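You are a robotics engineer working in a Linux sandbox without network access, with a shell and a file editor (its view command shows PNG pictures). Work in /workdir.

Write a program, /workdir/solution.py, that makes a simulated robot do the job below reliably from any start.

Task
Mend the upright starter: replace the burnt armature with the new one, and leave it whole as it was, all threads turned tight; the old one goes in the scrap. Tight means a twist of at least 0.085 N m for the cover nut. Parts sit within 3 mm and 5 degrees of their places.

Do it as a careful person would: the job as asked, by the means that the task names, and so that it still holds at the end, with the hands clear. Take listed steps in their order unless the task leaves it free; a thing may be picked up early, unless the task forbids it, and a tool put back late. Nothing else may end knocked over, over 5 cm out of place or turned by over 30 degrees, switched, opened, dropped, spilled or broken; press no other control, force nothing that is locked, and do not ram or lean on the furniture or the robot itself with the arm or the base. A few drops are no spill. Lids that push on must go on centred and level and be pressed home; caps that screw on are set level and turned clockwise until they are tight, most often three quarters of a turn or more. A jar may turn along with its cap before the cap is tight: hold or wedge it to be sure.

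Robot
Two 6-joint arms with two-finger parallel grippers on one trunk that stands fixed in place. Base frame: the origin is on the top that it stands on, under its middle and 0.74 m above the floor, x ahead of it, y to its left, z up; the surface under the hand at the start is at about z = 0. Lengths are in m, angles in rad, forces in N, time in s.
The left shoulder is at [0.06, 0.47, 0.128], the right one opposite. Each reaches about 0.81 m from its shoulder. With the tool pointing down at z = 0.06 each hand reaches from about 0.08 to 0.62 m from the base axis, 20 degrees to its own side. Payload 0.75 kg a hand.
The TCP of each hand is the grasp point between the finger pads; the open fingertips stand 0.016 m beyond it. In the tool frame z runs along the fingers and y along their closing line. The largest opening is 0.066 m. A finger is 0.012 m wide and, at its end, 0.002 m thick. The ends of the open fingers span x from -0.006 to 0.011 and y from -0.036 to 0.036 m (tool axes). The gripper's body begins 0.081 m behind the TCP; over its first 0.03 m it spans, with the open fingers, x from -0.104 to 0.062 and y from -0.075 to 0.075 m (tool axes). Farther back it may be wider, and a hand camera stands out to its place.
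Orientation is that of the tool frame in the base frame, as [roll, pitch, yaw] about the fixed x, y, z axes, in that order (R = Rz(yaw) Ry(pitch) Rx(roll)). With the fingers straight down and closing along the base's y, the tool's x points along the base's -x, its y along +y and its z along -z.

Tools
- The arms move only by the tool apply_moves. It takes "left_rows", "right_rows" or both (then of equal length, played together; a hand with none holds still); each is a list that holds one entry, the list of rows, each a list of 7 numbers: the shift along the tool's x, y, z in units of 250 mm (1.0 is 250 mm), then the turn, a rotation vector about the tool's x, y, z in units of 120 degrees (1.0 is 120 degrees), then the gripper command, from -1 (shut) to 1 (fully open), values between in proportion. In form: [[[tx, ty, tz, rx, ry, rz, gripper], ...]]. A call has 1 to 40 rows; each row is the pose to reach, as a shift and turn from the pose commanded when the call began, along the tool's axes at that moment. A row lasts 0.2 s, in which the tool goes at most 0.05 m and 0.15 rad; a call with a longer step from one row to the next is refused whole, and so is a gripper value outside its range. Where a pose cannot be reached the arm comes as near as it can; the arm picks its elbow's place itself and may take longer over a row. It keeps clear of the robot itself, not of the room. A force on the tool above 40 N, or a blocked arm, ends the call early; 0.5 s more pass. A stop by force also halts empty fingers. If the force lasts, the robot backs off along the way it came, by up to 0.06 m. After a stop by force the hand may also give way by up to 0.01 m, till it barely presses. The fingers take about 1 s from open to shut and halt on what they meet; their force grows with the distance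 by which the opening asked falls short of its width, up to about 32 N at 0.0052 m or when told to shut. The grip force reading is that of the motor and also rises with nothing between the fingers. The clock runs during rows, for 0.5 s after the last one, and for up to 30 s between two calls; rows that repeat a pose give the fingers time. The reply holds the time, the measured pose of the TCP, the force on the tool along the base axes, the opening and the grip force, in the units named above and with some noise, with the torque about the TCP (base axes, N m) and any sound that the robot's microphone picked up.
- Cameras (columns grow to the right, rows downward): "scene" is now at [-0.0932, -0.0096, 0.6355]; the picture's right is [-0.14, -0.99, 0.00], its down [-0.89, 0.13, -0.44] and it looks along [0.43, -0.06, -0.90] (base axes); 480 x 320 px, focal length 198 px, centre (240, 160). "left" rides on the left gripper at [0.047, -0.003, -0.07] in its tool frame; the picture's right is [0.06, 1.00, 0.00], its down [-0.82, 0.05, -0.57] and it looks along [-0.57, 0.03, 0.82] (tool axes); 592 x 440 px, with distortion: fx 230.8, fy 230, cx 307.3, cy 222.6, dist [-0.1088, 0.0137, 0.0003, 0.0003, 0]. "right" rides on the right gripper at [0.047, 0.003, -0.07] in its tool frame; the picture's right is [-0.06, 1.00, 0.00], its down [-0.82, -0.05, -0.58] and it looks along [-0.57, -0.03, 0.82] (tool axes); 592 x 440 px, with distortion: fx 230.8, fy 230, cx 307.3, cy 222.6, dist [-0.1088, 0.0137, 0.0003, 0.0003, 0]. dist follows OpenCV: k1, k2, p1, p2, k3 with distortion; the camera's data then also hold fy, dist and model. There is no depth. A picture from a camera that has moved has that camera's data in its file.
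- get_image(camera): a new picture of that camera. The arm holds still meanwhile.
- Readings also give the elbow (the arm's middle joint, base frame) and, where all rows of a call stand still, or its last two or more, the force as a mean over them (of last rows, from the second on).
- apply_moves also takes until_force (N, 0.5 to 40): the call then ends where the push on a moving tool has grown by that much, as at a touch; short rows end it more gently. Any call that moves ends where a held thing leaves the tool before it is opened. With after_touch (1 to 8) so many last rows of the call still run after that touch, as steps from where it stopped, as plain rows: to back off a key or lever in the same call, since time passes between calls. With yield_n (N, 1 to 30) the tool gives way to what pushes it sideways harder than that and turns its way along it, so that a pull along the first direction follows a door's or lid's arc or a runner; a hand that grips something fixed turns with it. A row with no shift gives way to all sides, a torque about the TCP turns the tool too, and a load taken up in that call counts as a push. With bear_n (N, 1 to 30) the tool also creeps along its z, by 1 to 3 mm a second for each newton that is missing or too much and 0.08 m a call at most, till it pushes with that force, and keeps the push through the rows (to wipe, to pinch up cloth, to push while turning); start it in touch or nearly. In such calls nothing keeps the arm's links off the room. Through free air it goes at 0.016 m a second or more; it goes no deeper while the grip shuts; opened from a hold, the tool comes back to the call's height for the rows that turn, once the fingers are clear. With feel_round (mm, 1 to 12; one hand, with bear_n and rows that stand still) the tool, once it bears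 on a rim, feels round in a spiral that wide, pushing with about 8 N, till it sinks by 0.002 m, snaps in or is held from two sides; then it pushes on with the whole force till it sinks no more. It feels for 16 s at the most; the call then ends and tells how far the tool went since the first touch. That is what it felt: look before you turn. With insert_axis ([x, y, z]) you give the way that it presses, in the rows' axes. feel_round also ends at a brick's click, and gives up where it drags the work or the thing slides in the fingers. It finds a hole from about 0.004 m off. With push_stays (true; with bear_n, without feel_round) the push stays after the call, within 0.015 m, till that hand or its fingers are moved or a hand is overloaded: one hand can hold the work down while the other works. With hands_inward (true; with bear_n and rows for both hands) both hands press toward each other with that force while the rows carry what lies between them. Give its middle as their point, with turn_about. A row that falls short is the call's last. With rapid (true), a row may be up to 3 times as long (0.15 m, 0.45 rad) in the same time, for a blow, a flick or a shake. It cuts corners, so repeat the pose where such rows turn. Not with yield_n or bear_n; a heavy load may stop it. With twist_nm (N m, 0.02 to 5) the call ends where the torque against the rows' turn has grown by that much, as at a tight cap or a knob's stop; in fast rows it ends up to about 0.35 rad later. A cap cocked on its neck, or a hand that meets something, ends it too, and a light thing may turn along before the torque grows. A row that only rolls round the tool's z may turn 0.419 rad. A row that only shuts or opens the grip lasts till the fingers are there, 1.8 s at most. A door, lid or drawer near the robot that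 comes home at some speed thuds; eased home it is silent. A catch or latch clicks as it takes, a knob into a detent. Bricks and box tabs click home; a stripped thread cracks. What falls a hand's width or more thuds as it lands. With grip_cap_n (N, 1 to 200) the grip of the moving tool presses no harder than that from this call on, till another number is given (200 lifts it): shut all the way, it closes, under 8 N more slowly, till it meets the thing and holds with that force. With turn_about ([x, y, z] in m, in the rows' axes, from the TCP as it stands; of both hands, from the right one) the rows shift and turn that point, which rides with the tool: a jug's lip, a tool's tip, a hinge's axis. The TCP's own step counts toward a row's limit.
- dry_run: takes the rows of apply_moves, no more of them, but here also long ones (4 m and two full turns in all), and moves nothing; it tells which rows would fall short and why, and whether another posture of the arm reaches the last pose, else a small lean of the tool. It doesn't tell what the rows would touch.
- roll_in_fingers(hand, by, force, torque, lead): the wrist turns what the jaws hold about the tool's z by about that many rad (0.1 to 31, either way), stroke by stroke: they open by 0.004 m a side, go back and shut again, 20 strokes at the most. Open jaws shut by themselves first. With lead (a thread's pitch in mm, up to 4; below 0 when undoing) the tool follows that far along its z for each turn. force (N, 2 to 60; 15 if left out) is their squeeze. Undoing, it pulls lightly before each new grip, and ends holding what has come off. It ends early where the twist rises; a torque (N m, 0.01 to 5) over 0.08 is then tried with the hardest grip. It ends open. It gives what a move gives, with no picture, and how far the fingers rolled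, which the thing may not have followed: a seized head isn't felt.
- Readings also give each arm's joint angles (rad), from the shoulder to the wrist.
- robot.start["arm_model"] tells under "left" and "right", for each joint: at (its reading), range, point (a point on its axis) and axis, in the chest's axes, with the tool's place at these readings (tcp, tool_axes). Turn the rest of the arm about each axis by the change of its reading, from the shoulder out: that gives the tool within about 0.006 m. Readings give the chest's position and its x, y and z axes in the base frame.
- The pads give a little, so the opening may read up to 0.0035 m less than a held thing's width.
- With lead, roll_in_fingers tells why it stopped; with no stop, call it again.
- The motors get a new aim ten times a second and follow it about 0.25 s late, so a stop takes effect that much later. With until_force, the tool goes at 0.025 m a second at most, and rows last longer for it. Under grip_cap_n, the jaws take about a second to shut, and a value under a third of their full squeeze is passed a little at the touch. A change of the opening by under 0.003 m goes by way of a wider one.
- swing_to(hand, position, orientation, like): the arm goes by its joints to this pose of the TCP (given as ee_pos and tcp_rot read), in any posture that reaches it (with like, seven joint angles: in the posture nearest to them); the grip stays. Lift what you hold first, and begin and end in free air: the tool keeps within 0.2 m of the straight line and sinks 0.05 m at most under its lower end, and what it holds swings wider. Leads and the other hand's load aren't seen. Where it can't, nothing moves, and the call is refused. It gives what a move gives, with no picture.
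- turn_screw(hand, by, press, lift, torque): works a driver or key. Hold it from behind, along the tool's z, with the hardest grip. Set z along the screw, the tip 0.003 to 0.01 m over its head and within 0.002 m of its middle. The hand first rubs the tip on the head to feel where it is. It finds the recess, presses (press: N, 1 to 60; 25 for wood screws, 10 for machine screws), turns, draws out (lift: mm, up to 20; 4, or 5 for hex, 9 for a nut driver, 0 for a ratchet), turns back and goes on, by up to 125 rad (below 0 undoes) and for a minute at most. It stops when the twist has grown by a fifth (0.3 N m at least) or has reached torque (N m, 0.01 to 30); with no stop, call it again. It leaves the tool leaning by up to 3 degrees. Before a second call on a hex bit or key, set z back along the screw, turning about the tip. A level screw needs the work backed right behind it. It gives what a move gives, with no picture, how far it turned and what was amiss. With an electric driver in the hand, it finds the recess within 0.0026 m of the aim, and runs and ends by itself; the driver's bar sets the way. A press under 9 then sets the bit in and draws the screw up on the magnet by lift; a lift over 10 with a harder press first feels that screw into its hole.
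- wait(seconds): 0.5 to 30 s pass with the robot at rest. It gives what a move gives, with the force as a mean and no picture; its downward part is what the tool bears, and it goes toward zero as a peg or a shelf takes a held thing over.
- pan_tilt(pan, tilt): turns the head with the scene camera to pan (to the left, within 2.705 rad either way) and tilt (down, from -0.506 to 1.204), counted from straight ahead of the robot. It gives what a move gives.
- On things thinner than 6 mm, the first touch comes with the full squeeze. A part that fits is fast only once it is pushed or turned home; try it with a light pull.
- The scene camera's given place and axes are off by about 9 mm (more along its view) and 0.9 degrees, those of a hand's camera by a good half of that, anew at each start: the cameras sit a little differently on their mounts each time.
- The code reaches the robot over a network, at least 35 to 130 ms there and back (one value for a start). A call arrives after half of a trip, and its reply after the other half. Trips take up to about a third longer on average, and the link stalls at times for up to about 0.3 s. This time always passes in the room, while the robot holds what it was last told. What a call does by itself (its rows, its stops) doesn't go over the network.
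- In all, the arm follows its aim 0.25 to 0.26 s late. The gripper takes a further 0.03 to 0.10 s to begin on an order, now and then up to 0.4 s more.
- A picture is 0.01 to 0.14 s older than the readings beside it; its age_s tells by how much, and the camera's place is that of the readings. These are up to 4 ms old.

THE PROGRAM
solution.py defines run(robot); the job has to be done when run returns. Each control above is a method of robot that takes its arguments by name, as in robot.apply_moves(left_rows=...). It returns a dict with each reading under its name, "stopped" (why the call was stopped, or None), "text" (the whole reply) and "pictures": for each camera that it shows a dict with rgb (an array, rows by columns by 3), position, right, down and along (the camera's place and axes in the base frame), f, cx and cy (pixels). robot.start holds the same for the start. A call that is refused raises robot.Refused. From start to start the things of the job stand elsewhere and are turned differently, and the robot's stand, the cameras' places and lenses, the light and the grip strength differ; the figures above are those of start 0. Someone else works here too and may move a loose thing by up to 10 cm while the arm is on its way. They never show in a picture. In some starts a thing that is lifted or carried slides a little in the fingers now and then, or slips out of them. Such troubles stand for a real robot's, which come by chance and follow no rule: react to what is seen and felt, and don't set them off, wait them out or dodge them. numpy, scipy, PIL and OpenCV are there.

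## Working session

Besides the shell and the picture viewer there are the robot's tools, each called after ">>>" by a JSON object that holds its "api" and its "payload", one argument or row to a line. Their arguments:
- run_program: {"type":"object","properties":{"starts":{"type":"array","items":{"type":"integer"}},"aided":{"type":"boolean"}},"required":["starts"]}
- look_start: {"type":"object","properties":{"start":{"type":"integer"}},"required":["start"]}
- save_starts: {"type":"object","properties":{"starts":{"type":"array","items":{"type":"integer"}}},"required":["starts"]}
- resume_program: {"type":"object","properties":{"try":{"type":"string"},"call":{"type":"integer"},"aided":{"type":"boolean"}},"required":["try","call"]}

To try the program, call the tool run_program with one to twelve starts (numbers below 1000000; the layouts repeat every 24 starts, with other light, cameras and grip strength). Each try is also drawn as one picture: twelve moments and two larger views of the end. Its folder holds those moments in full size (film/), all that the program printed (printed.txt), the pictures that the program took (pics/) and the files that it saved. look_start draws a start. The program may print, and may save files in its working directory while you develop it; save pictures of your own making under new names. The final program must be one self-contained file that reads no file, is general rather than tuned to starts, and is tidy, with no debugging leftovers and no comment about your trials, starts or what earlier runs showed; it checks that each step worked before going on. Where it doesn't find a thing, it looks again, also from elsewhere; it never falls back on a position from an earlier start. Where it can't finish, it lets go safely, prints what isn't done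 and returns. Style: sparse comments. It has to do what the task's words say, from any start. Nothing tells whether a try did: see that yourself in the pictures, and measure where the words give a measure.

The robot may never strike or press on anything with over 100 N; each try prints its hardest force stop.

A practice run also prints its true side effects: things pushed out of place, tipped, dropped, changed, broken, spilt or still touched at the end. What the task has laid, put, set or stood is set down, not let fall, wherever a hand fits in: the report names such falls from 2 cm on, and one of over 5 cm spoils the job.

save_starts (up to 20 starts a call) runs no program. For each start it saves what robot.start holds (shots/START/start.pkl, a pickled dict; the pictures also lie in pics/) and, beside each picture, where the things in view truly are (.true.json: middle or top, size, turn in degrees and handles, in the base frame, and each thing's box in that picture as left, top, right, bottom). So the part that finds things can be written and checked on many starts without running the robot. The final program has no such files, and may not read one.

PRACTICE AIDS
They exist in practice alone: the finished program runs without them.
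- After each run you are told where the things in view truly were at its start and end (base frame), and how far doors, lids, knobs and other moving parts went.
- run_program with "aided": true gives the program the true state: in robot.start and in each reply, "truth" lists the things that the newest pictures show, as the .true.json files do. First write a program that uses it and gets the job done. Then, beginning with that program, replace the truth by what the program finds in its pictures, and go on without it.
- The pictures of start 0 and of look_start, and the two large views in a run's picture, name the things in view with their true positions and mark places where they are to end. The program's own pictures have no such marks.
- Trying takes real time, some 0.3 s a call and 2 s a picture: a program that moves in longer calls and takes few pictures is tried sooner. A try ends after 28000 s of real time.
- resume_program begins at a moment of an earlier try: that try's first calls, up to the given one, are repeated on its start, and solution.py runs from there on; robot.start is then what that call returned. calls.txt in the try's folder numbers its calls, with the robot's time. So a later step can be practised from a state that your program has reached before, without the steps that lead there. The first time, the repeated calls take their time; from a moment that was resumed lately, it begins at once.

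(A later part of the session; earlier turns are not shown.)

View /workdir/tmp/a.png

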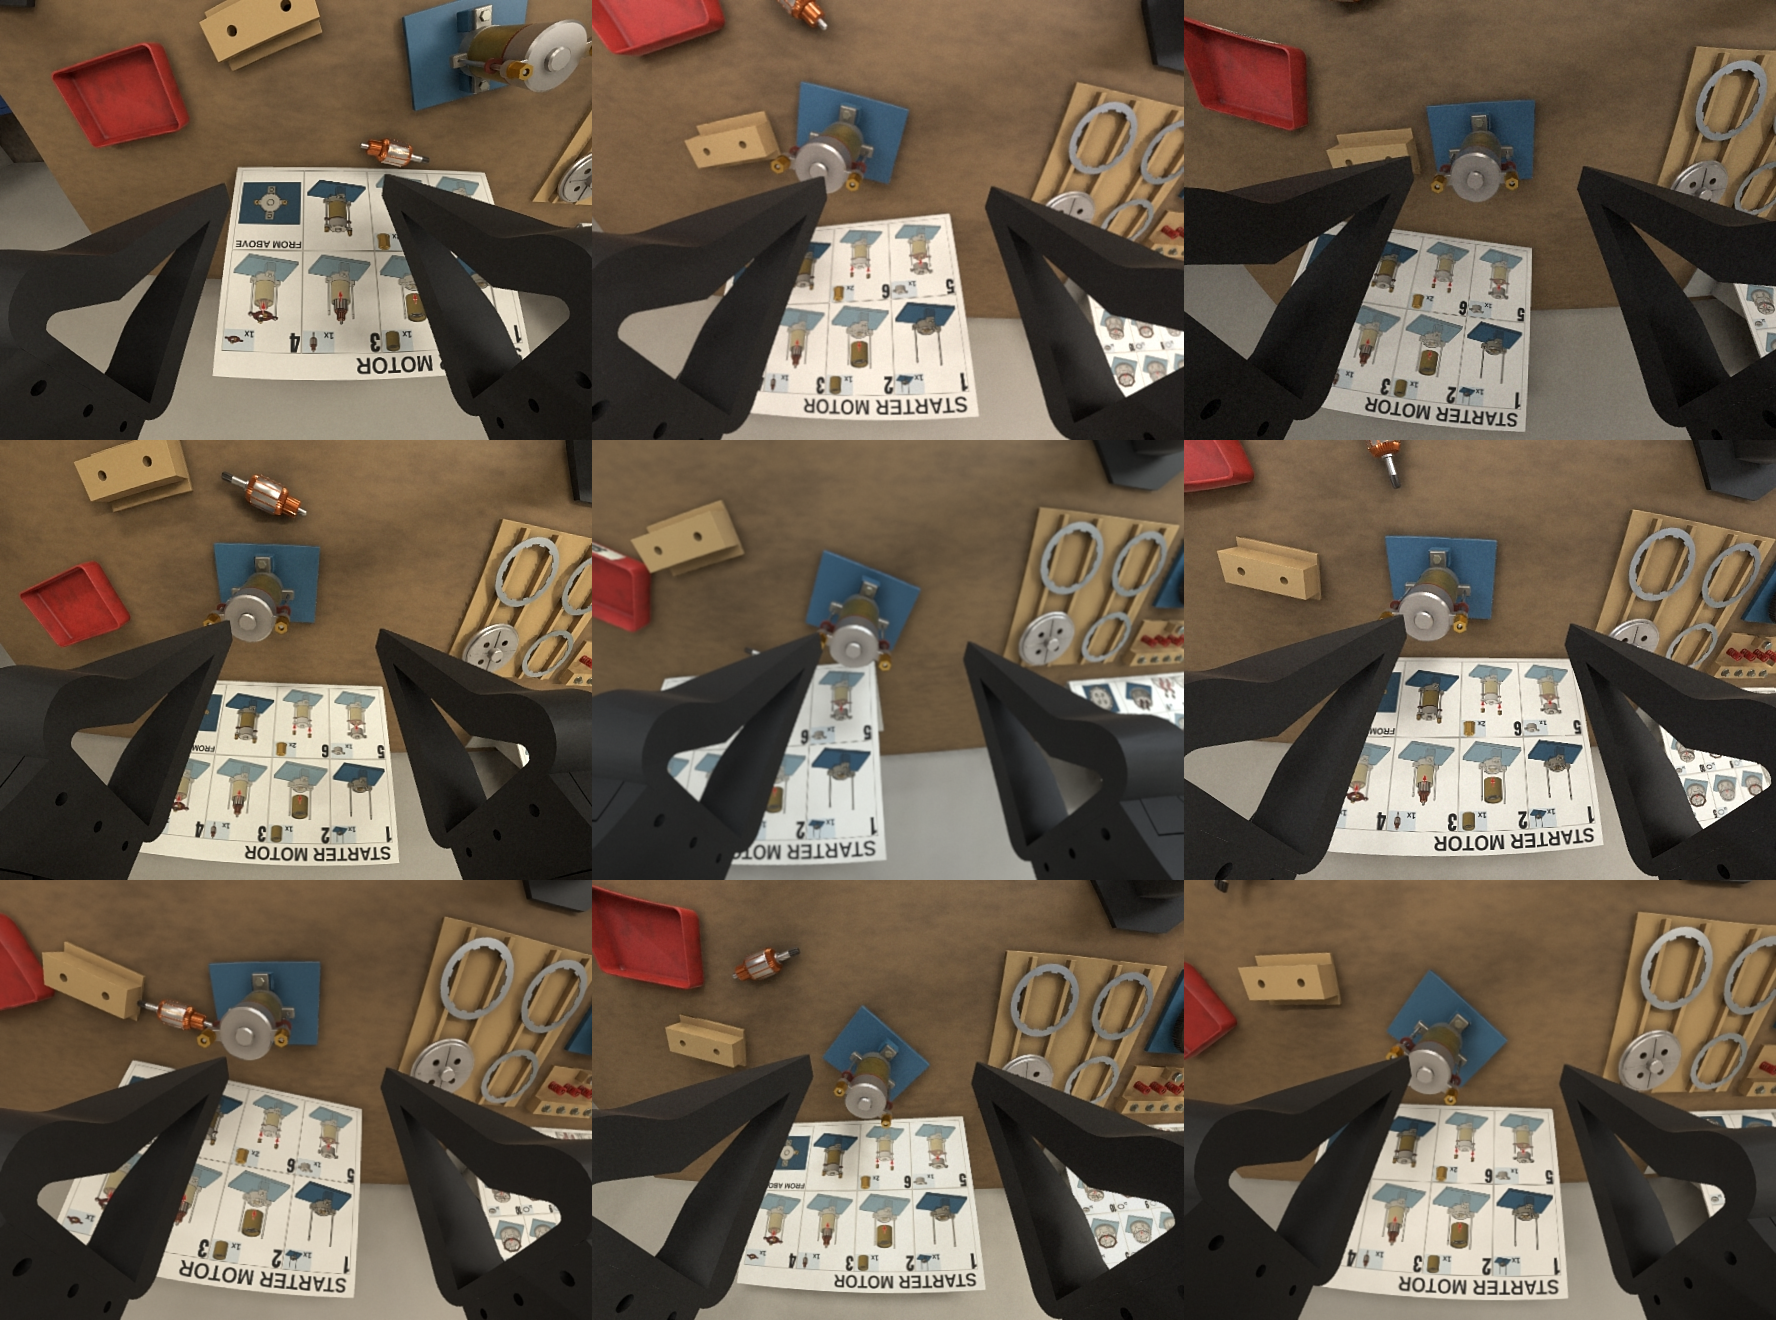

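```bash
cd /workdir; cat > tools/xlib.py <<'E'
import time, pickle, json
import numpy as np, cv2
from scipy.spatial.transform import Rotation as Rot

def rv(v): return Rot.from_rotvec(np.asarray(v,float)).as_matrix()
def rvec(R): return Rot.from_matrix(R).as_rotvec()
def rpy(a): return Rot.from_euler('xyz',a).as_matrix()
def Rz(a): return rv([0,0,a])
def Ry(a): return rv([0,a,0])
def Rx(a): return rv([a,0,0])
DOWN=np.diag([-1.,1,-1])
def down(yaw=0,pitch=0): return Rz(yaw)@Ry(-pitch)@DOWN
np.set_printoptions(precision=4,suppress=True,linewidth=160)
LOG=[]
class Arm:
    def __init__(s,robot,side):
        s.r=robot; s.side=side; s.read(robot.start); s.cp=s.p.copy(); s.cR=s.R.copy(); s.g=1.0
    def read(s,o):
        s.o=o; k=s.side
        s.p=np.array(o[k+'_ee_pos']); s.R=rpy(o[k+'_tcp_rot']); s.q=np.array(o[k+'_joint angles'])
        s.F=np.array(o[k+'_ft_force']); s.T=np.array(o[k+'_torque']); s.open=o[k+'_opening']; s.ff=o[k+'_finger_force']
    def row(s,p,R,g):
        return [*map(float,s.cR.T@(p-s.cp)/0.25),*map(float,rvec(s.cR.T@R)/(2*np.pi/3)),float(g)]
    def move(s,p=None,R=None,g=None,step=0.04,astep=0.13,hold=0,**kw):
        p=s.cp if p is None else np.array(p,float); R=s.cR if R is None else R; g=s.g if g is None else g
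        w=rvec(s.cR.T@R); n=max(1,int(np.ceil(max(np.linalg.norm(p-s.cp)/step,np.linalg.norm(w)/astep))))
        P=[(s.cp+(p-s.cp)*(i+1)/n,s.cR@rv(w*(i+1)/n)) for i in range(n)]+[(p,R)]*hold
        for i in range(0,len(P),38):
            o=s.r.apply_moves(**{s.side+'_rows':[[s.row(a,b,g) for a,b in P[i:i+38]]]},**kw)
            s.cp,s.cR=P[i:i+38][-1]; s.g=g; s.read(o)
            if o['stopped']:
                print('STOP',o['stopped']); s.cp=s.p.copy(); s.cR=s.R.copy(); break
        return o
    def say(s,tag=''):
        print(tag,s.side,'t',s.o['t'],'p',s.p,'dp',(s.p-s.cp)*1000,'dR',np.degrees(rvec(s.R@s.cR.T)).round(2),'F',s.F,'T',s.T,'op',s.open,'ff',s.ff,'q',s.q)
    def pic(s,tag='',cam=None):
        o=s.r.get_image(camera=cam or s.side); 
        LOG.append((tag,o)); 
        if s.side+'_ee_pos' in o: s.read(o)
        return o
def things(o): 
    t=o.get('truth'); return t
def dump():
    pickle.dump(LOG,open('log.pkl','wb'))
E
cat > tools/x1.py <<'E'
def run(robot):
    print(robot.start.keys()); print(robot.start['truth'])
    L=Arm(robot,'left'); R=Arm(robot,'right')
    o=L.move([0.25,0.35,0.3],down(0)); print(o.keys(),o['text'],o['pictures'].keys()); L.say()
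    o=R.move([0.3,-0.07,0.27],down(0,0.6)); R.say(); o=R.pic('leaf1'); print(o.keys(),o['text'])
    for y,z in [(-0.08,0.24),(0.02,0.24),(0.12,0.24)]:
        R.move([0.39,y,z],down(0,0.55)); R.say(); R.pic('leaf')
    R.move([0.3,0.0,0.3],down(0,0))
    R.move([0.208,0.123,0.22],down(np.radians(21))); R.say(); R.pic('top')
    R.move([0.208,0.123,0.19],down(np.radians(21))); R.say(); R.pic('top')
    R.move([0.208,0.123,0.22],down(np.radians(111))); R.say(); R.pic('top')
    R.move([0.208,0.123,0.19],down(np.radians(111))); R.say(); R.pic('top')
    R.move([0.208,0.0,0.22],down(np.radians(90),0.8)); 
    R.move([0.208,0.03,0.14],down(np.radians(90),0.8)); R.say(); R.pic('side')
    R.move([0.208,0.0,0.25],down(np.radians(90),0.0)); 
    R.move([0.33,0.058,0.25],down(np.radians(0),0.0)); 
    R.move([0.33,0.058,0.2],down(np.radians(0),0.0)); R.pic('arm')
    R.move([0.193,-0.132,0.2],down(np.radians(21),0.0)); 
    R.move([0.193,-0.132,0.08],down(np.radians(21),0.0)); R.pic('block')
    dump()
E
cat tools/xlib.py tools/x1.py > solution.py
```

```text
(no output)
```

>>> {"api": "run_program", "payload": {
  "starts": [0],
  "aided": true
}}

```text
start 0: the program ran to its end; ended at 29 s after 28 calls; force stops 0; side effects: none; picture: runs/003_start0/film.png
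truly, at the start (base frame, m): starter housing middle [0.208, 0.123, 0.079], turned -69.0 degrees; starter can middle [0.208, 0.123, 0.086], turned -69.0 degrees; new armature middle [0.35, 0.058, 0.018], turned 170.0 degrees; brush plate middle [0.208, 0.123, 0.118], turned -69.0 degrees; starter end cover middle [0.208, 0.123, 0.134], turned -69.0 degrees; cover nut middle [0.196, 0.155, 0.152], turned -69.0 degrees; cover nut middle [0.221, 0.09, 0.152], turned -69.0 degrees; scrap top [0.275, -0.336, 0.004], turned -81.0 degrees; armature block middle [0.193, -0.132, 0.02], turned -69.0 degrees; starter leaflet middle [0.48, 0.024, 0.133], turned -89.0 degrees; pressure plate middle [0.363, 0.435, 0.032], turned -80.0 degrees; steel plate middle [0.223, 0.435, 0.021], turned -94.0 degrees; scrap tray middle [0.275, -0.336, 0.018], turned -81.0 degrees; ribbed plate rest middle [0.293, 0.505, 0.01], turned -90.0 degrees
truly, at the end (base frame, m): starter housing middle [0.208, 0.123, 0.079], turned -69.0 degrees; starter can middle [0.208, 0.123, 0.086], turned -69.0 degrees; new armature middle [0.35, 0.058, 0.018], turned 170.0 degrees; brush plate middle [0.208, 0.123, 0.118], turned -69.0 degrees; starter end cover middle [0.208, 0.123, 0.134], turned -69.0 degrees; cover nut middle [0.196, 0.155, 0.152], turned -69.0 degrees; cover nut middle [0.221, 0.09, 0.152], turned -69.0 degrees; scrap top [0.275, -0.336, 0.004], turned -81.0 degrees; armature block middle [0.193, -0.132, 0.02], turned -69.0 degrees; scrap tray middle [0.275, -0.336, 0.018], turned -81.0 degrees; steel plate middle [0.223, 0.435, 0.021], turned -94.0 degrees; pressure plate middle [0.363, 0.435, 0.032], turned -80.0 degrees; ribbed plate rest middle [0.293, 0.505, 0.01], turned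 -90.0 degrees; steel plate middle [0.223, 0.575, 0.021], turned -83.0 degrees; starter leaflet middle [0.48, 0.024, 0.133], turned -89.0 degrees; steel plate middle [0.363, 0.575, 0.021], turned -78.0 degrees
ot: [-3.124, -0.011, -3.135]
right_ft_force: [1.1, 0.8, -0.1]
right_torque: [0.05, 0.03, 0.04]
right_opening: 0.0661
right_finger_force: 0.0
right_joint angles: [1.058, 0.346, 0.0, 0.909, 0.002, 1.908, 1.051]
right_elbow: [0.1371, -0.3331, 0.3902]
left joints allow a turn about the tool's z of: [3.491, -2.443]
chest position: [-0.0, 0.0, 0.1279]
chest axes: [[1.0, 0.0, 0.0], [0.0, 1.0, 0.0], [0.0, 0.0, 1.0]]
head pan, tilt: [-0.143, 1.119] dict_keys([])
 left t 1.6 p [0.2526 0.3469 0.3013] dp [ 2.6 -3.1  1.3] dR [-0.49 -0.17 -0.09] F [ 3.5 -4.8  3.5] T [-0.02 -0.15  0.1 ] op 0.0661 ff 0.0 q [ 0.564 -0.407  0.     1.728  0.007  1.813  0.564]
 right t 3.2 p [ 0.3003 -0.0674  0.2656] dp [ 0.3  2.6 -4.4] dR [-0.74  0.45  0.16] F [ 4.7 12.   4.1] T [-0.09  0.09  0.1 ] op 0.0661 ff 0.0 q [ 1.262  0.227  0.     1.264 -0.565  1.478  1.258]
dict_keys(['stopped', 'text', 'taken', 'truth', 'pictures']) taken
 right t 4.6 p [ 0.3877 -0.083   0.2406] dp [-2.3 -3.   0.6] dR [-0.18  0.12 -0.49] F [ -5.2 -10.7  -4.5] T [-0.06 -0.01 -0.16] op 0.0661 ff 0.0 q [ 1.049  0.312  0.     1.206 -0.483  1.361  1.094]
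 right t 6.0 p [0.3889 0.0145 0.2401] dp [-1.1 -5.5  0.1] dR [-0.08  0.23 -0.25] F [-2.6 -8.4 -2.2] T [ 0.09  0.05 -0.03] op 0.0661 ff 0.1 q [ 1.136  0.845  0.     0.286 -0.501  1.742  0.984]
 right t 7.0 p [0.3893 0.015  0.2397] dp [  -0.7 -105.    -0.3] dR [ 0.02  0.11 -0.37] F [-2.7 -7.5 -2.1] T [ 0.17  0.03 -0.02] op 0.0661 ff 0.1 q [ 1.136  0.859  0.     0.26  -0.503  1.752  0.983]
 right t 10.4 p [0.2066 0.0175 0.219 ] dp [  -1.4 -105.5   -1. ] dR [-0.35 -0.13 -0.34] F [ -5.7 -16.5  -7.2] T [ 0.08  0.03 -0.08] op 0.0661 ff 0.0 q [ 1.281  0.611  0.     0.691 -0.003  1.845  0.918]
 right t 11.3 p [0.2079 0.0215 0.1806] dp [  -0.1 -101.5   -9.4] dR [-1.19 -0.02 -0.28] F [ 5.1 17.7  4.7] T [ 0.01  0.05 -0.04] op 0.0661 ff 0.1 q [ 1.281  0.607  0.     0.831 -0.005  1.724  0.918]
 right t 14.7 p [0.2069 0.0172 0.2192] dp [  -1.1 -105.8   -0.8] dR [-0.15 -0.4  -0.67] F [ -4.9 -15.2  -5.4] T [ 0.03  0.09 -0.07] op 0.0661 ff 0.1 q [ 1.281  0.606  0.     0.702 -0.007  1.836 -0.648]
 right t 15.6 p [0.208  0.021  0.1802] dp [   0.  -102.    -9.8] dR [-0.98 -0.15 -0.5 ] F [ 5.7 19.1  4.9] T [ 0.02  0.06 -0.06] op 0.0661 ff 0.2 q [ 1.281  0.6    0.     0.845 -0.007  1.714 -0.649]
 right t 19.0 p [ 0.2089 -0.0747  0.1448] dp [   0.9 -104.7    4.8] dR [ 0.69 -0.5  -0.19] F [1.4 0.4 4.3] T [-0.05  0.1   0.01] op 0.0661 ff 0.0 q [ 1.038 -0.096  0.     2.19   0.908  0.475 -1.239]
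```

```bash
cd /workdir; ls runs/003_start0 runs/003_start0/pics runs/003_start0/film; cat runs/003_start0/calls.txt | cut -c1-250; cut -c1-400 runs/003_start0/printed.txt | head -40
```

```text
runs/003_start0:
calls.txt
film
film.png
log.pkl
pics
printed.txt
solution.py

runs/003_start0/film:
00_0s.png
01_0s.png
02_6s.png
03_6s.png
04_11s.png
05_11s.png
06_18s.png
07_18s.png
08_24s.png
09_24s.png
10_29s.png
11_29s.png

runs/003_start0/pics:
000_left.json
000_left.png
000_right.json
000_right.png
000_scene.json
000_scene.png
003_right.json
003_right.png
005_right.json
005_right.png
008_right.json
008_right.png
010_right.json
010_right.png
013_right.json
013_right.png
016_right.json
016_right.png
018_right.json
018_right.png
020_right.json
020_right.png
024_right.json
024_right.png
029_right.json
029_right.png
032_right.json
032_right.png
1 1.6 s apply_moves
2 3.2 s apply_moves
3 3.4 s get_image
4 4.6 s apply_moves
5 4.7 s get_image
6 6.0 s apply_moves
7 6.1 s get_image
8 7.0 s apply_moves
9 7.0 s get_image
10 8.7 s apply_moves
11 10.4 s apply_moves
12 10.5 s get_image
13 11.3 s apply_moves
14 11.5 s get_image
15 14.7 s apply_moves
16 14.8 s get_image
17 15.6 s apply_moves
18 15.7 s get_image
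19 17.8 s apply_moves
20 19.0 s apply_moves
21 19.1 s get_image
22 21.1 s apply_moves
23 24.3 s apply_moves
24 25.3 s apply_moves
25 25.4 s get_image
26 27.3 s apply_moves
27 28.5 s apply_moves
28 28.6 s get_image
dict_keys(['stopped', 'text', 't', 'left_ee_pos', 'left_tcp_rot', 'left_ft_force', 'left_torque', 'left_opening', 'left_finger_force', 'left_joint angles', 'left_elbow', 'right_ee_pos', 'right_tcp_rot', 'right_ft_force', 'right_torque', 'right_opening', 'right_finger_force', 'right_joint angles', 'right_elbow', 'chest position', 'chest axes', 'head pan, tilt', 'truth', 'pictures', 'arm_model'])
[{'name': 'starter housing', 'centre': [0.208, 0.123, 0.079], 'size': [0.15, 0.116, 0.157], 'yaw': -69.0, 'tilt': 0, 'foot_top_z': [0.0, 0.157]}, {'name': 'starter can', 'centre': [0.208, 0.123, 0.086], 'size': [0.052, 0.052, 0.056], 'yaw': -69.0, 'tilt': 0, 'foot_top_z': [0.058, 0.114]}, {'name': 'new armature', 'centre': [0.35, 0.058, 0.018], 'size': [0.037, 0.037, 0.114], 'yaw': 170.0, 'tilt': 
dict_keys(['stopped', 'text', 't', 'left_ee_pos', 'left_tcp_rot', 'left_ft_force', 'left_torque', 'left_opening', 'left_finger_force', 'left_joint angles', 'left_elbow', 'right_ee_pos', 'right_tcp_rot', 'right_ft_force', 'right_torque', 'right_opening', 'right_finger_force', 'right_joint angles', 'right_elbow', "left joints allow a turn about the tool's z of", 'chest position', 'chest axes', 'head
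left_ee_pos: [0.2526, 0.3469, 0.3013]
left_tcp_rot: [-3.133, 0.003, 3.14]
left_ft_force: [3.5, -4.8, 3.5]
left_torque: [-0.02, -0.15, 0.1]
left_opening: 0.0661
left_finger_force: 0.0
left_joint angles: [0.564, -0.407, 0.0, 1.728, 0.007, 1.813, 0.564]
left_elbow: [0.0061, 0.504, 0.427]
right_ee_pos: [0.2749, -0.0879, 0.2834]
right_tcp_rot: [-3.124, -0.011, -3.135]
right_ft_force: [1.1, 0.8, -0.1]
right_torque: [0.05, 0.03, 0.04]
right_opening: 0.0661
right_finger_force: 0.0
right_joint angles: [1.058, 0.346, 0.0, 0.909, 0.002, 1.908, 1.051]
right_elbow: [0.1371, -0.3331, 0.3902]
left joints allow a turn about the tool's z of: [3.491, -2.443]
chest position: [-0.0, 0.0, 0.1279]
chest axes: [[1.0, 0.0, 0.0], [0.0, 1.0, 0.0], [0.0, 0.0, 1.0]]
head pan, tilt: [-0.143, 1.119] dict_keys([])
 left t 1.6 p [0.2526 0.3469 0.3013] dp [ 2.6 -3.1  1.3] dR [-0.49 -0.17 -0.09] F [ 3.5 -4.8  3.5] T [-0.02 -0.15  0.1 ] op 0.0661 ff 0.0 q [ 0.564 -0.407  0.     1.728  0.007  1.813  0.564]
 right t 3.2 p [ 0.3003 -0.0674  0.2656] dp [ 0.3  2.6 -4.4] dR [-0.74  0.45  0.16] F [ 4.7 12.   4.1] T [-0.09  0.09  0.1 ] op 0.0661 ff 0.0 q [ 1.262  0.227  0.     1.264 -0.565  1.478  1.258]
dict_keys(['stopped', 'text', 'taken', 'truth', 'pictures']) taken
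 right t 4.6 p [ 0.3877 -0.083   0.2406] dp [-2.3 -3.   0.6] dR [-0.18  0.12 -0.49] F [ -5.2 -10.7  -4.5] T [-0.06 -0.01 -0.16] op 0.0661 ff 0.0 q [ 1.049  0.312  0.     1.206 -0.483  1.361  1.094]
 right t 6.0 p [0.3889 0.0145 0.2401] dp [-1.1 -5.5  0.1] dR [-0.08  0.23 -0.25] F [-2.6 -8.4 -2.2] T [ 0.09  0.05 -0.03] op 0.0661 ff 0.1 q [ 1.136  0.845  0.     0.286 -0.501  1.742  0.984]
 right t 7.0 p [0.3893 0.015  0.2397] dp [  -0.7 -105.    -0.3] dR [ 0.02  0.11 -0.37] F [-2.7 -7.5 -2.1] T [ 0.17  0.03 -0.02] op 0.0661 ff 0.1 q [ 1.136  0.859  0.     0.26  -0.503  1.752  0.983]
 right t 10.4 p [0.2066 0.0175 0.219 ] dp [  -1.4 -105.5   -1. ] dR [-0.35 -0.13 -0.34] F [ -5.7 -16.5  -7.2] T [ 0.08  0.03 -0.08] op 0.0661 ff 0.0 q [ 1.281  0.611  0.     0.691 -0.003  1.845  0.918]
 right t 11.3 p [0.2079 0.0215 0.1806] dp [  -0.1 -101.5   -9.4] dR [-1.19 -0.02 -0.28] F [ 5.1 17.7  4.7] T [ 0.01  0.05 -0.04] op 0.0661 ff 0.1 q [ 1.281  0.607  0.     0.831 -0.005  1.724  0.918]
 right t 14.7 p [0.2069 0.0172 0.2192] dp [  -1.1 -105.8   -0.8] dR [-0.15 -0.4  -0.67] F [ -4.9 -15.2  -5.4] T [ 0.03  0.09 -0.07] op 0.0661 ff 0.1 q [ 1.281  0.606  0.     0.702 -0.007  1.836 -0.648]
 right t 15.6 p [0.208  0.021  0.1802] dp [   0.  -102.    -9.8] dR [-0.98 -0.15 -0.5 ] F [ 5.7 19.1  4.9] T [ 0.02  0.06 -0.06] op 0.0661 ff 0.2 q [ 1.281  0.6    0.     0.845 -0.007  1.714 -0.649]
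 right t 19.0 p [ 0.2089 -0.0747  0.1448] dp [   0.9 -104.7    4.8] dR [ 0.69 -0.5  -0.19] F [1.4 0.4 4.3] T [-0.05  0.1   0.01] op 0.0661 ff 0.0 q [ 1.038 -0.096  0.     2.19   0.908  0.475 -1.239]
```

View /workdir/runs/003_start0/film.png

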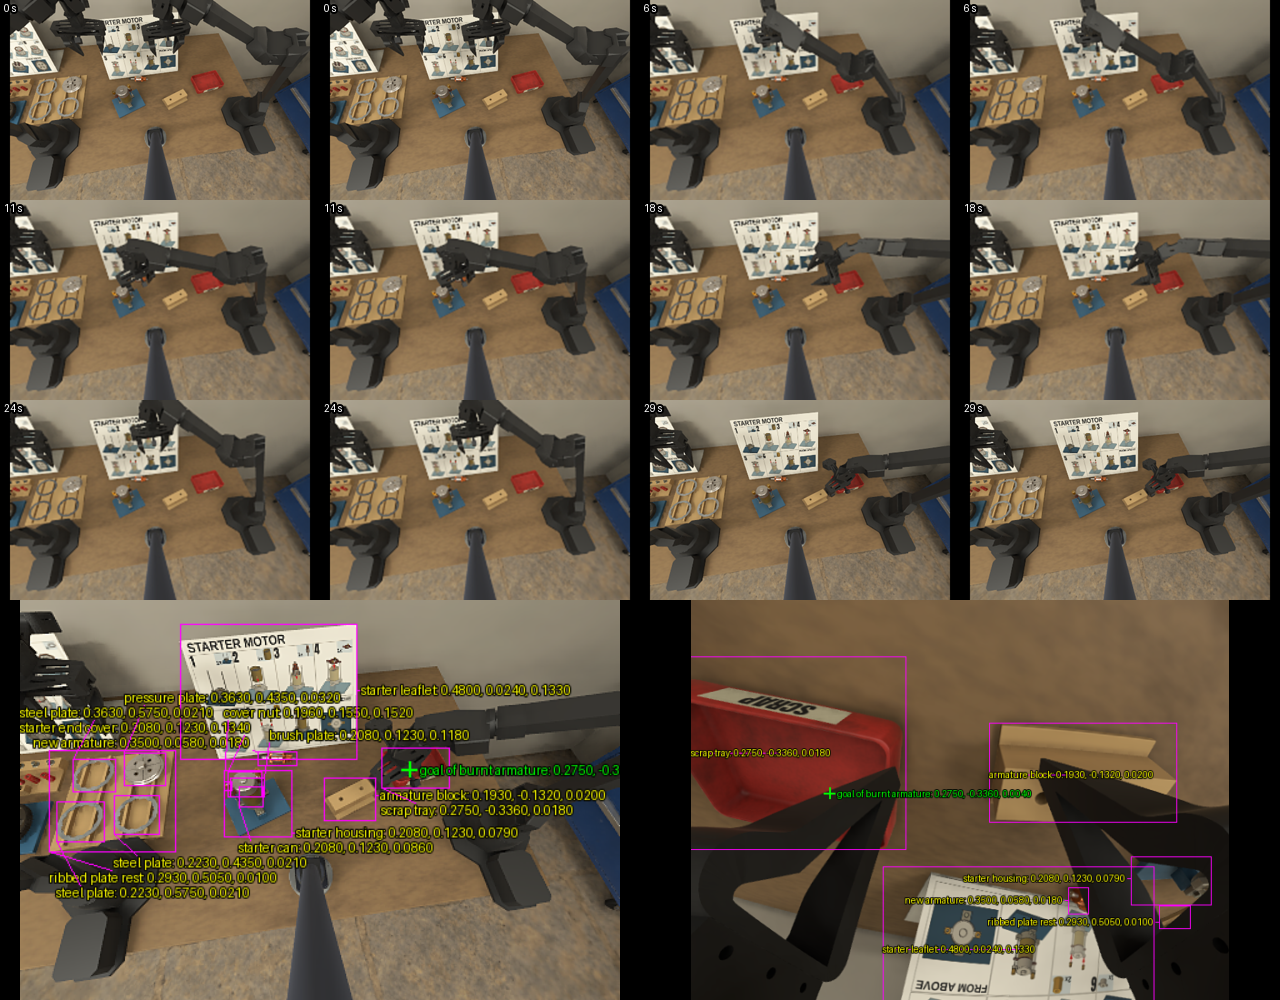

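```bash
cd /workdir; cat > tools/mont.py <<'E'
import sys
from PIL import Image, ImageDraw
# usage: mont.py out cols scale rot crop(x0,y0,x1,y1|-) files...
out,cols,scale,rot,crop=sys.argv[1:6]; files=sys.argv[6:]; cols=int(cols); scale=float(scale)
ims=[]
for f in files:
    im=Image.open(f).convert('RGB')
    if crop!='-': im=im.crop(tuple(map(int,crop.split(','))))
    if int(rot): im=im.rotate(int(rot),expand=True)
    im=im.resize((int(im.width*scale),int(im.height*scale)),Image.BICUBIC)
    ImageDraw.Draw(im).text((3,3),f.split('/')[-1],fill=(0,255,0)); ims.append(im)
w=max(i.width for i in ims); h=max(i.height for i in ims)
W=Image.new('RGB',(w*cols,h*((len(ims)+cols-1)//cols)))
for k,i in enumerate(ims): W.paste(i,((k%cols)*w,(k//cols)*h))
W.save(out)
E
cd runs/003_start0/pics; python3 ../../../tools/mont.py /workdir/tmp/a.png 2 1.6 180 - 003_right.png 005_right.png 008_right.png 024_right.png
```

```text
(no output)
```

View /workdir/tmp/a.png

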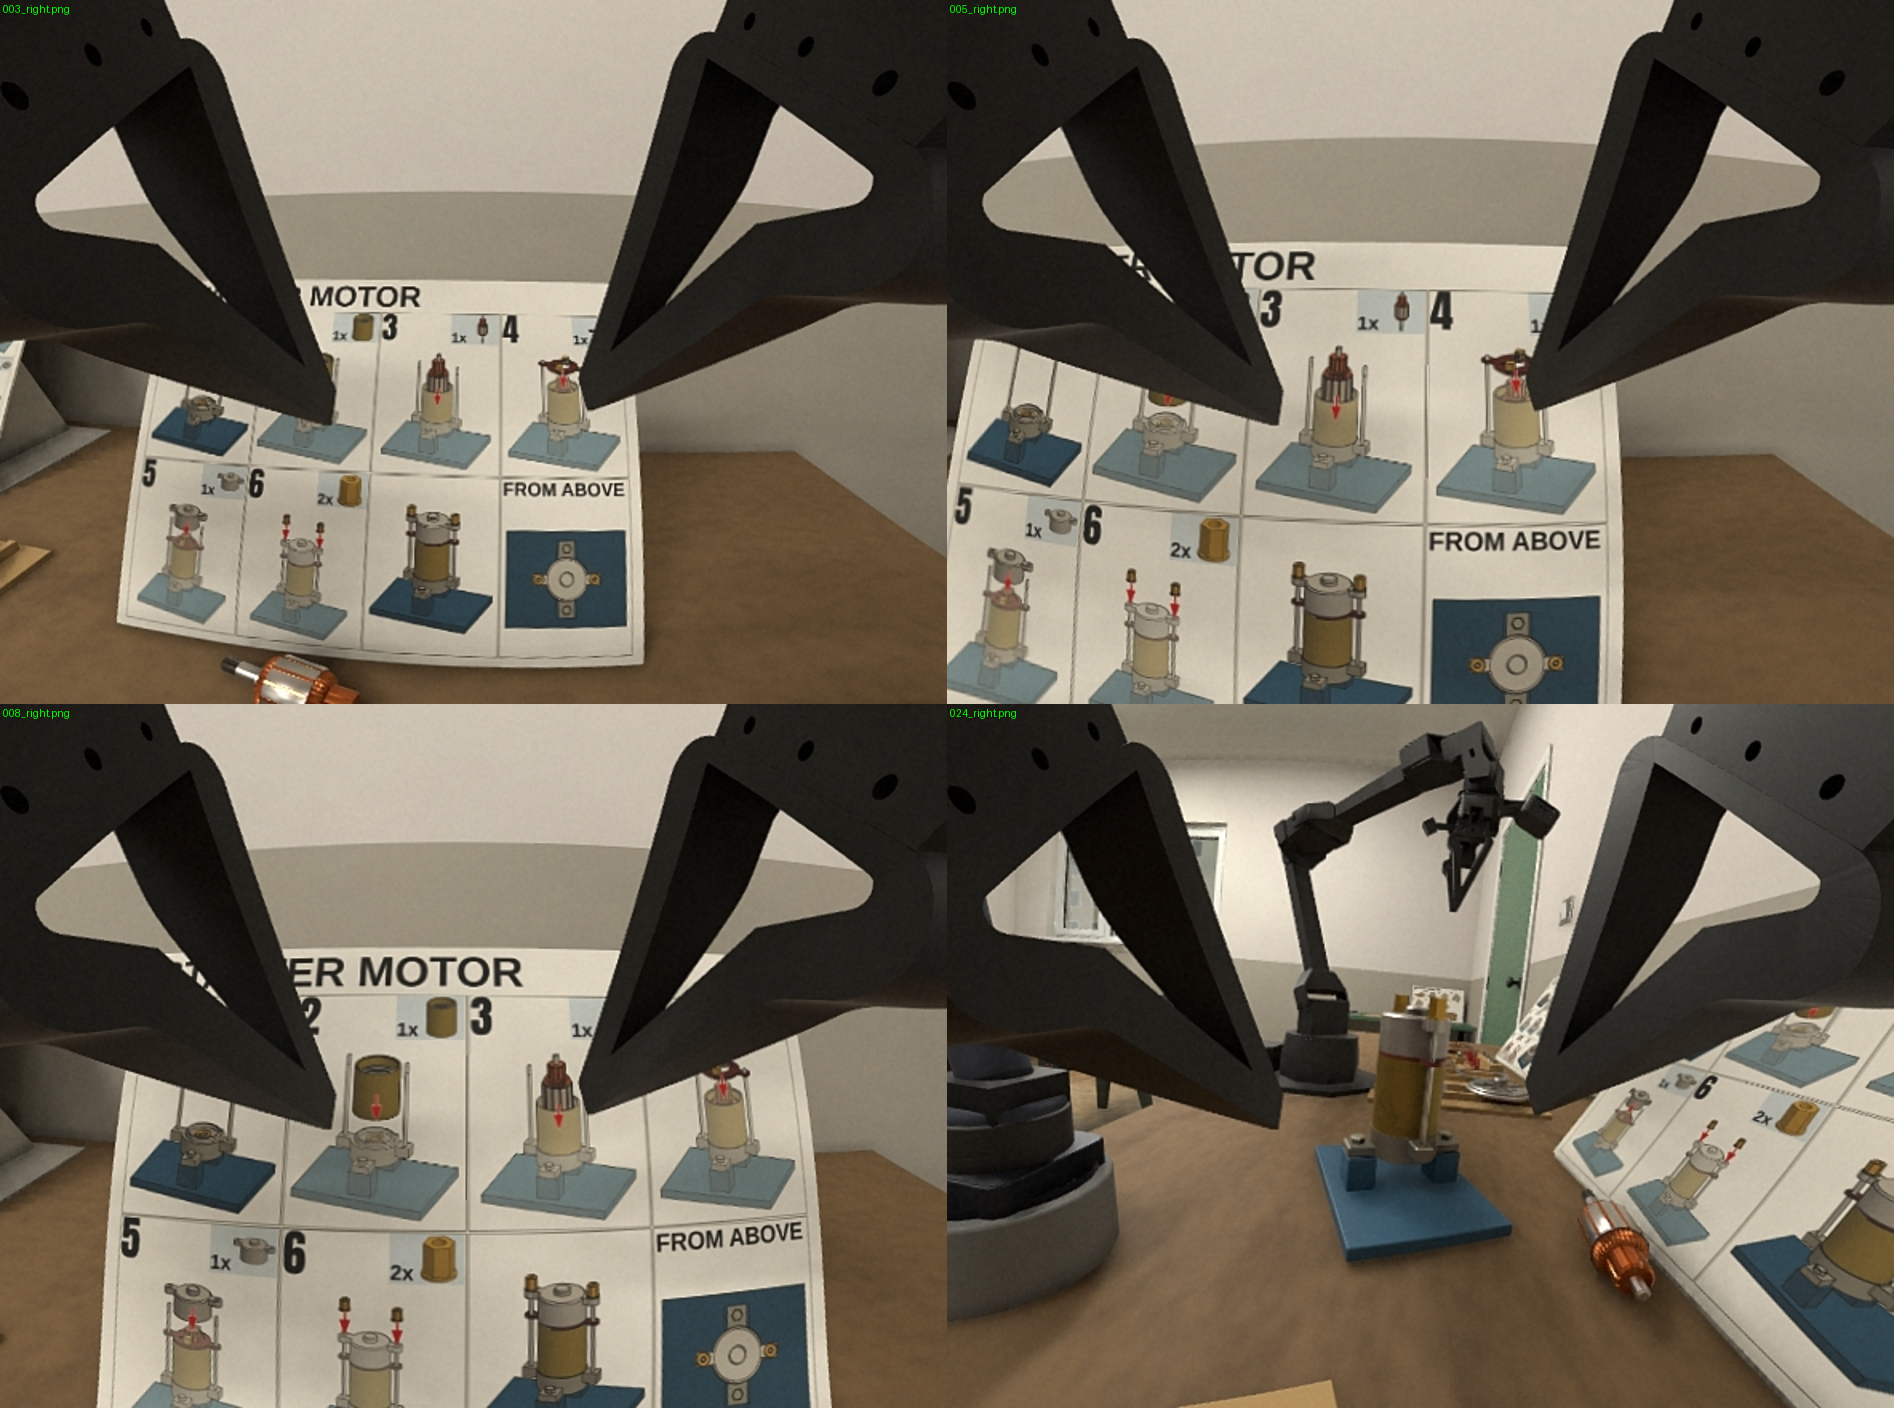

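```bash
cd /workdir; cat > tools/fk0.py <<'E'
import sys; sys.path.insert(0,'tools')
from xlib import *
def fk(m,q,chest):
    p=np.array(m['tcp']); R=np.array(m['tool_axes']).T
    for j in range(6,-1,-1):
        a=np.array(m['axis'][j]); 
        if np.linalg.norm(a)<.5: continue
        Q=rv(a/np.linalg.norm(a)*(q[j]-m['at'][j])); c=np.array(m['point'][j])
        p=c+Q@(p-c); R=Q@R
    return p+chest,R
for s in [0,1,5]:
  st=pickle.load(open(f'shots/{s}/start.pkl','rb'))
  for side in ['left','right']:
    m=st['arm_model'][side]
    p,R=fk(m,np.zeros(7),np.zeros(3)); print(s,side,p,R.round(3).tolist())
    P=np.array(m['point']); print('  len',np.linalg.norm(P[3]-P[1]),np.linalg.norm(P[5]-P[3]),np.linalg.norm(np.array(m['tcp'])-P[5]))
    p,R=fk(m,st[side+'_joint angles'],np.array(st['chest position'])); print('  ',p-st[side+'_ee_pos'],rvec(R@rpy(st[side+'_tcp_rot']).T))
    cam=st['pictures'][side]; Rt=rpy(st[side+'_tcp_rot']); print('  cam',Rt.T@(cam['position']-st[side+'_ee_pos']),Rt.T@cam['right'],Rt.T@cam['along'],cam['f'],cam['fy'],cam['cx'],cam['cy'],cam['dist'])
E
python3 tools/fk0.py; grep -a "right t" runs/003_start0/printed.txt | tail -5
```

```text
0 left [0.1194 0.47   0.7997] [[1.0, 0.001, -0.001], [-0.001, 1.0, -0.0], [0.001, -0.0, 1.0]]
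  len 0.30588648221194736 0.2999368266818865 0.19973970561708554
   [-0.     -0.0002 -0.0002] [ 0.0005  0.0011 -0.0025]
  cam [ 0.0465 -0.0023 -0.0708] [0.0595 0.9983 0.0001] [-0.5751  0.0341  0.8174] 230.8 230.0 307.3 222.6 [-0.1088  0.0137  0.0003  0.0003  0.    ]
0 right [ 0.1195 -0.47    0.7996] [[1.0, -0.001, -0.001], [0.001, 1.0, 0.0], [0.001, -0.0, 1.0]]
  len 0.3059458939093643 0.2998880457770866 0.19964941773018022
   [ 0.0001  0.0003 -0.    ] [ 0.0001 -0.0001 -0.0019]
  cam [ 0.0475  0.0031 -0.0696] [-0.0604  0.9982  0.0003] [-0.5759 -0.0351  0.8168] 230.8 230.0 307.3 222.6 [-0.1088  0.0137  0.0003  0.0003  0.    ]
1 left [0.1194 0.47   0.7997] [[1.0, 0.001, -0.001], [-0.001, 1.0, 0.0], [0.001, -0.0, 1.0]]
  len 0.30593715040838043 0.2999330925389861 0.19973655148720276
   [ 0.0004 -0.0005 -0.0003] [ 0.0003  0.0005 -0.0003]
  cam [ 0.0477 -0.0021 -0.0707] [ 0.0589  0.9982 -0.0013] [-0.574   0.0349  0.818 ] 230.8 230.0 307.3 222.6 [-0.1088  0.0137  0.0003  0.0003  0.    ]
1 right [ 0.1195 -0.47    0.7997] [[1.0, -0.001, -0.001], [0.001, 1.0, 0.0], [0.001, -0.0, 1.0]]
  len 0.30588948984886677 0.29996676482570533 0.1997393050954168
   [-0.      0.      0.0001] [ 0.0002  0.0013 -0.    ]
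  cam [ 0.0473  0.0032 -0.0696] [-0.0613  0.9981 -0.    ] [-0.5734 -0.0354  0.8186] 230.8 230.0 307.3 222.6 [-0.1088  0.0137  0.0003  0.0003  0.    ]
5 left [0.1195 0.47   0.7998] [[1.0, 0.001, -0.001], [-0.001, 1.0, 0.0], [0.001, -0.0, 1.0]]
  len 0.30591006848418706 0.2999561467948273 0.19974631410867136
   [0.0001 0.0002 0.0001] [ 0.0006 -0.0005  0.0002]
  cam [ 0.0477 -0.0031 -0.0706] [ 0.06    0.9981 -0.0002] [-0.5741  0.0348  0.818 ] 230.8 230.0 307.3 222.6 [-0.1088  0.0137  0.0003  0.0003  0.    ]
5 right [ 0.1195 -0.47    0.7997] [[1.0, -0.001, -0.001], [0.001, 1.0, 0.0], [0.001, 0.0, 1.0]]
  len 0.30590089898527595 0.2999567135438045 0.1997416581487197
   [-0.0001 -0.0001 -0.0004] [-0.0012  0.0022 -0.0008]
  cam [ 0.0471  0.0028 -0.0693] [-0.0597  0.9982  0.0005] [-0.5737 -0.0347  0.8183] 230.8 230.0 307.3 222.6 [-0.1088  0.0137  0.0003  0.0003  0.    ]
 right t 10.4 p [0.2066 0.0175 0.219 ] dp [  -1.4 -105.5   -1. ] dR [-0.35 -0.13 -0.34] F [ -5.7 -16.5  -7.2] T [ 0.08  0.03 -0.08] op 0.0661 ff 0.0 q [ 1.281  0.611  0.     0.691 -0.003  1.845  0.918]
 right t 11.3 p [0.2079 0.0215 0.1806] dp [  -0.1 -101.5   -9.4] dR [-1.19 -0.02 -0.28] F [ 5.1 17.7  4.7] T [ 0.01  0.05 -0.04] op 0.0661 ff 0.1 q [ 1.281  0.607  0.     0.831 -0.005  1.724  0.918]
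 right t 14.7 p [0.2069 0.0172 0.2192] dp [  -1.1 -105.8   -0.8] dR [-0.15 -0.4  -0.67] F [ -4.9 -15.2  -5.4] T [ 0.03  0.09 -0.07] op 0.0661 ff 0.1 q [ 1.281  0.606  0.     0.702 -0.007  1.836 -0.648]
 right t 15.6 p [0.208  0.021  0.1802] dp [   0.  -102.    -9.8] dR [-0.98 -0.15 -0.5 ] F [ 5.7 19.1  4.9] T [ 0.02  0.06 -0.06] op 0.0661 ff 0.2 q [ 1.281  0.6    0.     0.845 -0.007  1.714 -0.649]
 right t 19.0 p [ 0.2089 -0.0747  0.1448] dp [   0.9 -104.7    4.8] dR [ 0.69 -0.5  -0.19] F [1.4 0.4 4.3] T [-0.05  0.1   0.01] op 0.0661 ff 0.0 q [ 1.038 -0.096  0.     2.19   0.908  0.475 -1.239]
```

```bash
cd /workdir; cat >> tools/xlib.py <<'E'
SG={'left':-1,'right':1}
def shoulder(side): return np.array([0.06,-0.47*SG[side],0.128])
def fk(side,q,full=False):
    s=SG[side]; A=[];P=[]
    p=shoulder(side); R=Rz(s*q[0]); A.append(np.array([0,0,s*1.])); P.append(p)
    A.append(R[:,1]); P.append(p); R=R@Ry(q[1]); p=p+R@[0.05955,0,0.3]
    A.append(R[:,1]); P.append(p); R=R@Ry(q[2]); p=p+R@[0,0,0.3]
    A.append(s*R[:,2]); P.append(p); R=R@Rz(s*q[3])
    A.append(R[:,1]); P.append(p); R=R@Ry(q[4])
    A.append(s*R[:,2]); P.append(p); R=R@Rz(s*q[5]); p=p+R@[0,0,0.19974]
    if full:
        A=np.array(A); J=np.vstack([np.cross(A,p-np.array(P)).T,A.T]); return p,R,J
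    return p,R
def ik(side,p,R,q):
    q=np.array(q,float)
    for i in range(30):
        a,B,J=fk(side,q,True); e=np.r_[p-a,rvec(R@B.T)]
        if np.abs(e).max()<1e-7: break
        d=np.linalg.solve(J.T@J+1e-7*np.eye(6),J.T@e); q+=d*min(1,0.3/np.abs(d).max())
    return q
def q6(q): return np.delete(np.array(q),2)
E
cat > tools/x2.py <<'E'
def run(robot):
    L=Arm(robot,'left'); R=Arm(robot,'right')
    T={t['name']:t for t in robot.start['truth']}
    c=np.array(T['starter can']['centre']); yaw=np.radians(T['starter can']['yaw']+90)
    R.move([0.3,-0.35,0.28],down(0))
    D=[]
    def rec(tag):
        qm=ik('left',L.p,L.R,q6(L.q)); qc=ik('left',L.cp,L.cR,qm); D.append((tag,qc,qm,q6(L.q),L.F,L.T,L.o['t']))
    L.move([c[0],c[1],0.24],down(yaw)); rec('a')
    q0=ik('left',L.cp,L.cR,q6(L.q))
    for k in list(range(0,8))+list(range(8,-9,-1))+list(range(-8,1)):
        L.move(*fk('left',q0+k*0.004)); rec('ramp')
    for k in range(3):
        L.move(); rec('hold')
    o=robot.wait(seconds=3); L.read(o); rec('wait')
    rng=np.random.default_rng(0)
    for k in range(25):
        L.move(*fk('left',q0+rng.normal(size=6)*0.015)); rec('rand')
    pickle.dump(D,open('fr.pkl','wb'))
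    def P(tag): L.say(tag); r=L.o; o=L.pic(tag); LOG[-1]=(tag,o,{k:v for k,v in r.items() if k!='truth'})
    for dy in [0,-90,-45,45,90]:
        for z in [0.23,0.185]:
            L.move([c[0],c[1],z],down(yaw+np.radians(dy))); P('top')
        L.move([c[0],c[1],0.23])
    for dy in [0,-45,-90]:
        a=yaw+np.radians(dy); u=np.array([np.cos(a),np.sin(a),0])
        L.move(np.array([c[0],c[1],0.23])-u*0.06,down(a,0.3))
        L.move(np.array([c[0],c[1],0.15])-u*0.06,down(a,0.3)); P('side')
        L.move(np.array([c[0],c[1],0.11])-u*0.06,down(a,0.3)); P('side')
        L.move(np.array([c[0],c[1],0.23])-u*0.06,down(a,0.3))
    L.move([0.33,0.058,0.25],down(0,0.0)); 
    L.move([0.31,0.058,0.12],down(0,0.2)); P('arm')
    L.move([0.33,0.058,0.07],down(0,0.2)); P('arm')
    L.move([0.33,0.058,0.25],down(0,0.0)); 
    dump()
E
cat tools/xlib.py tools/x2.py > solution.py
```

```text
(no output)
```

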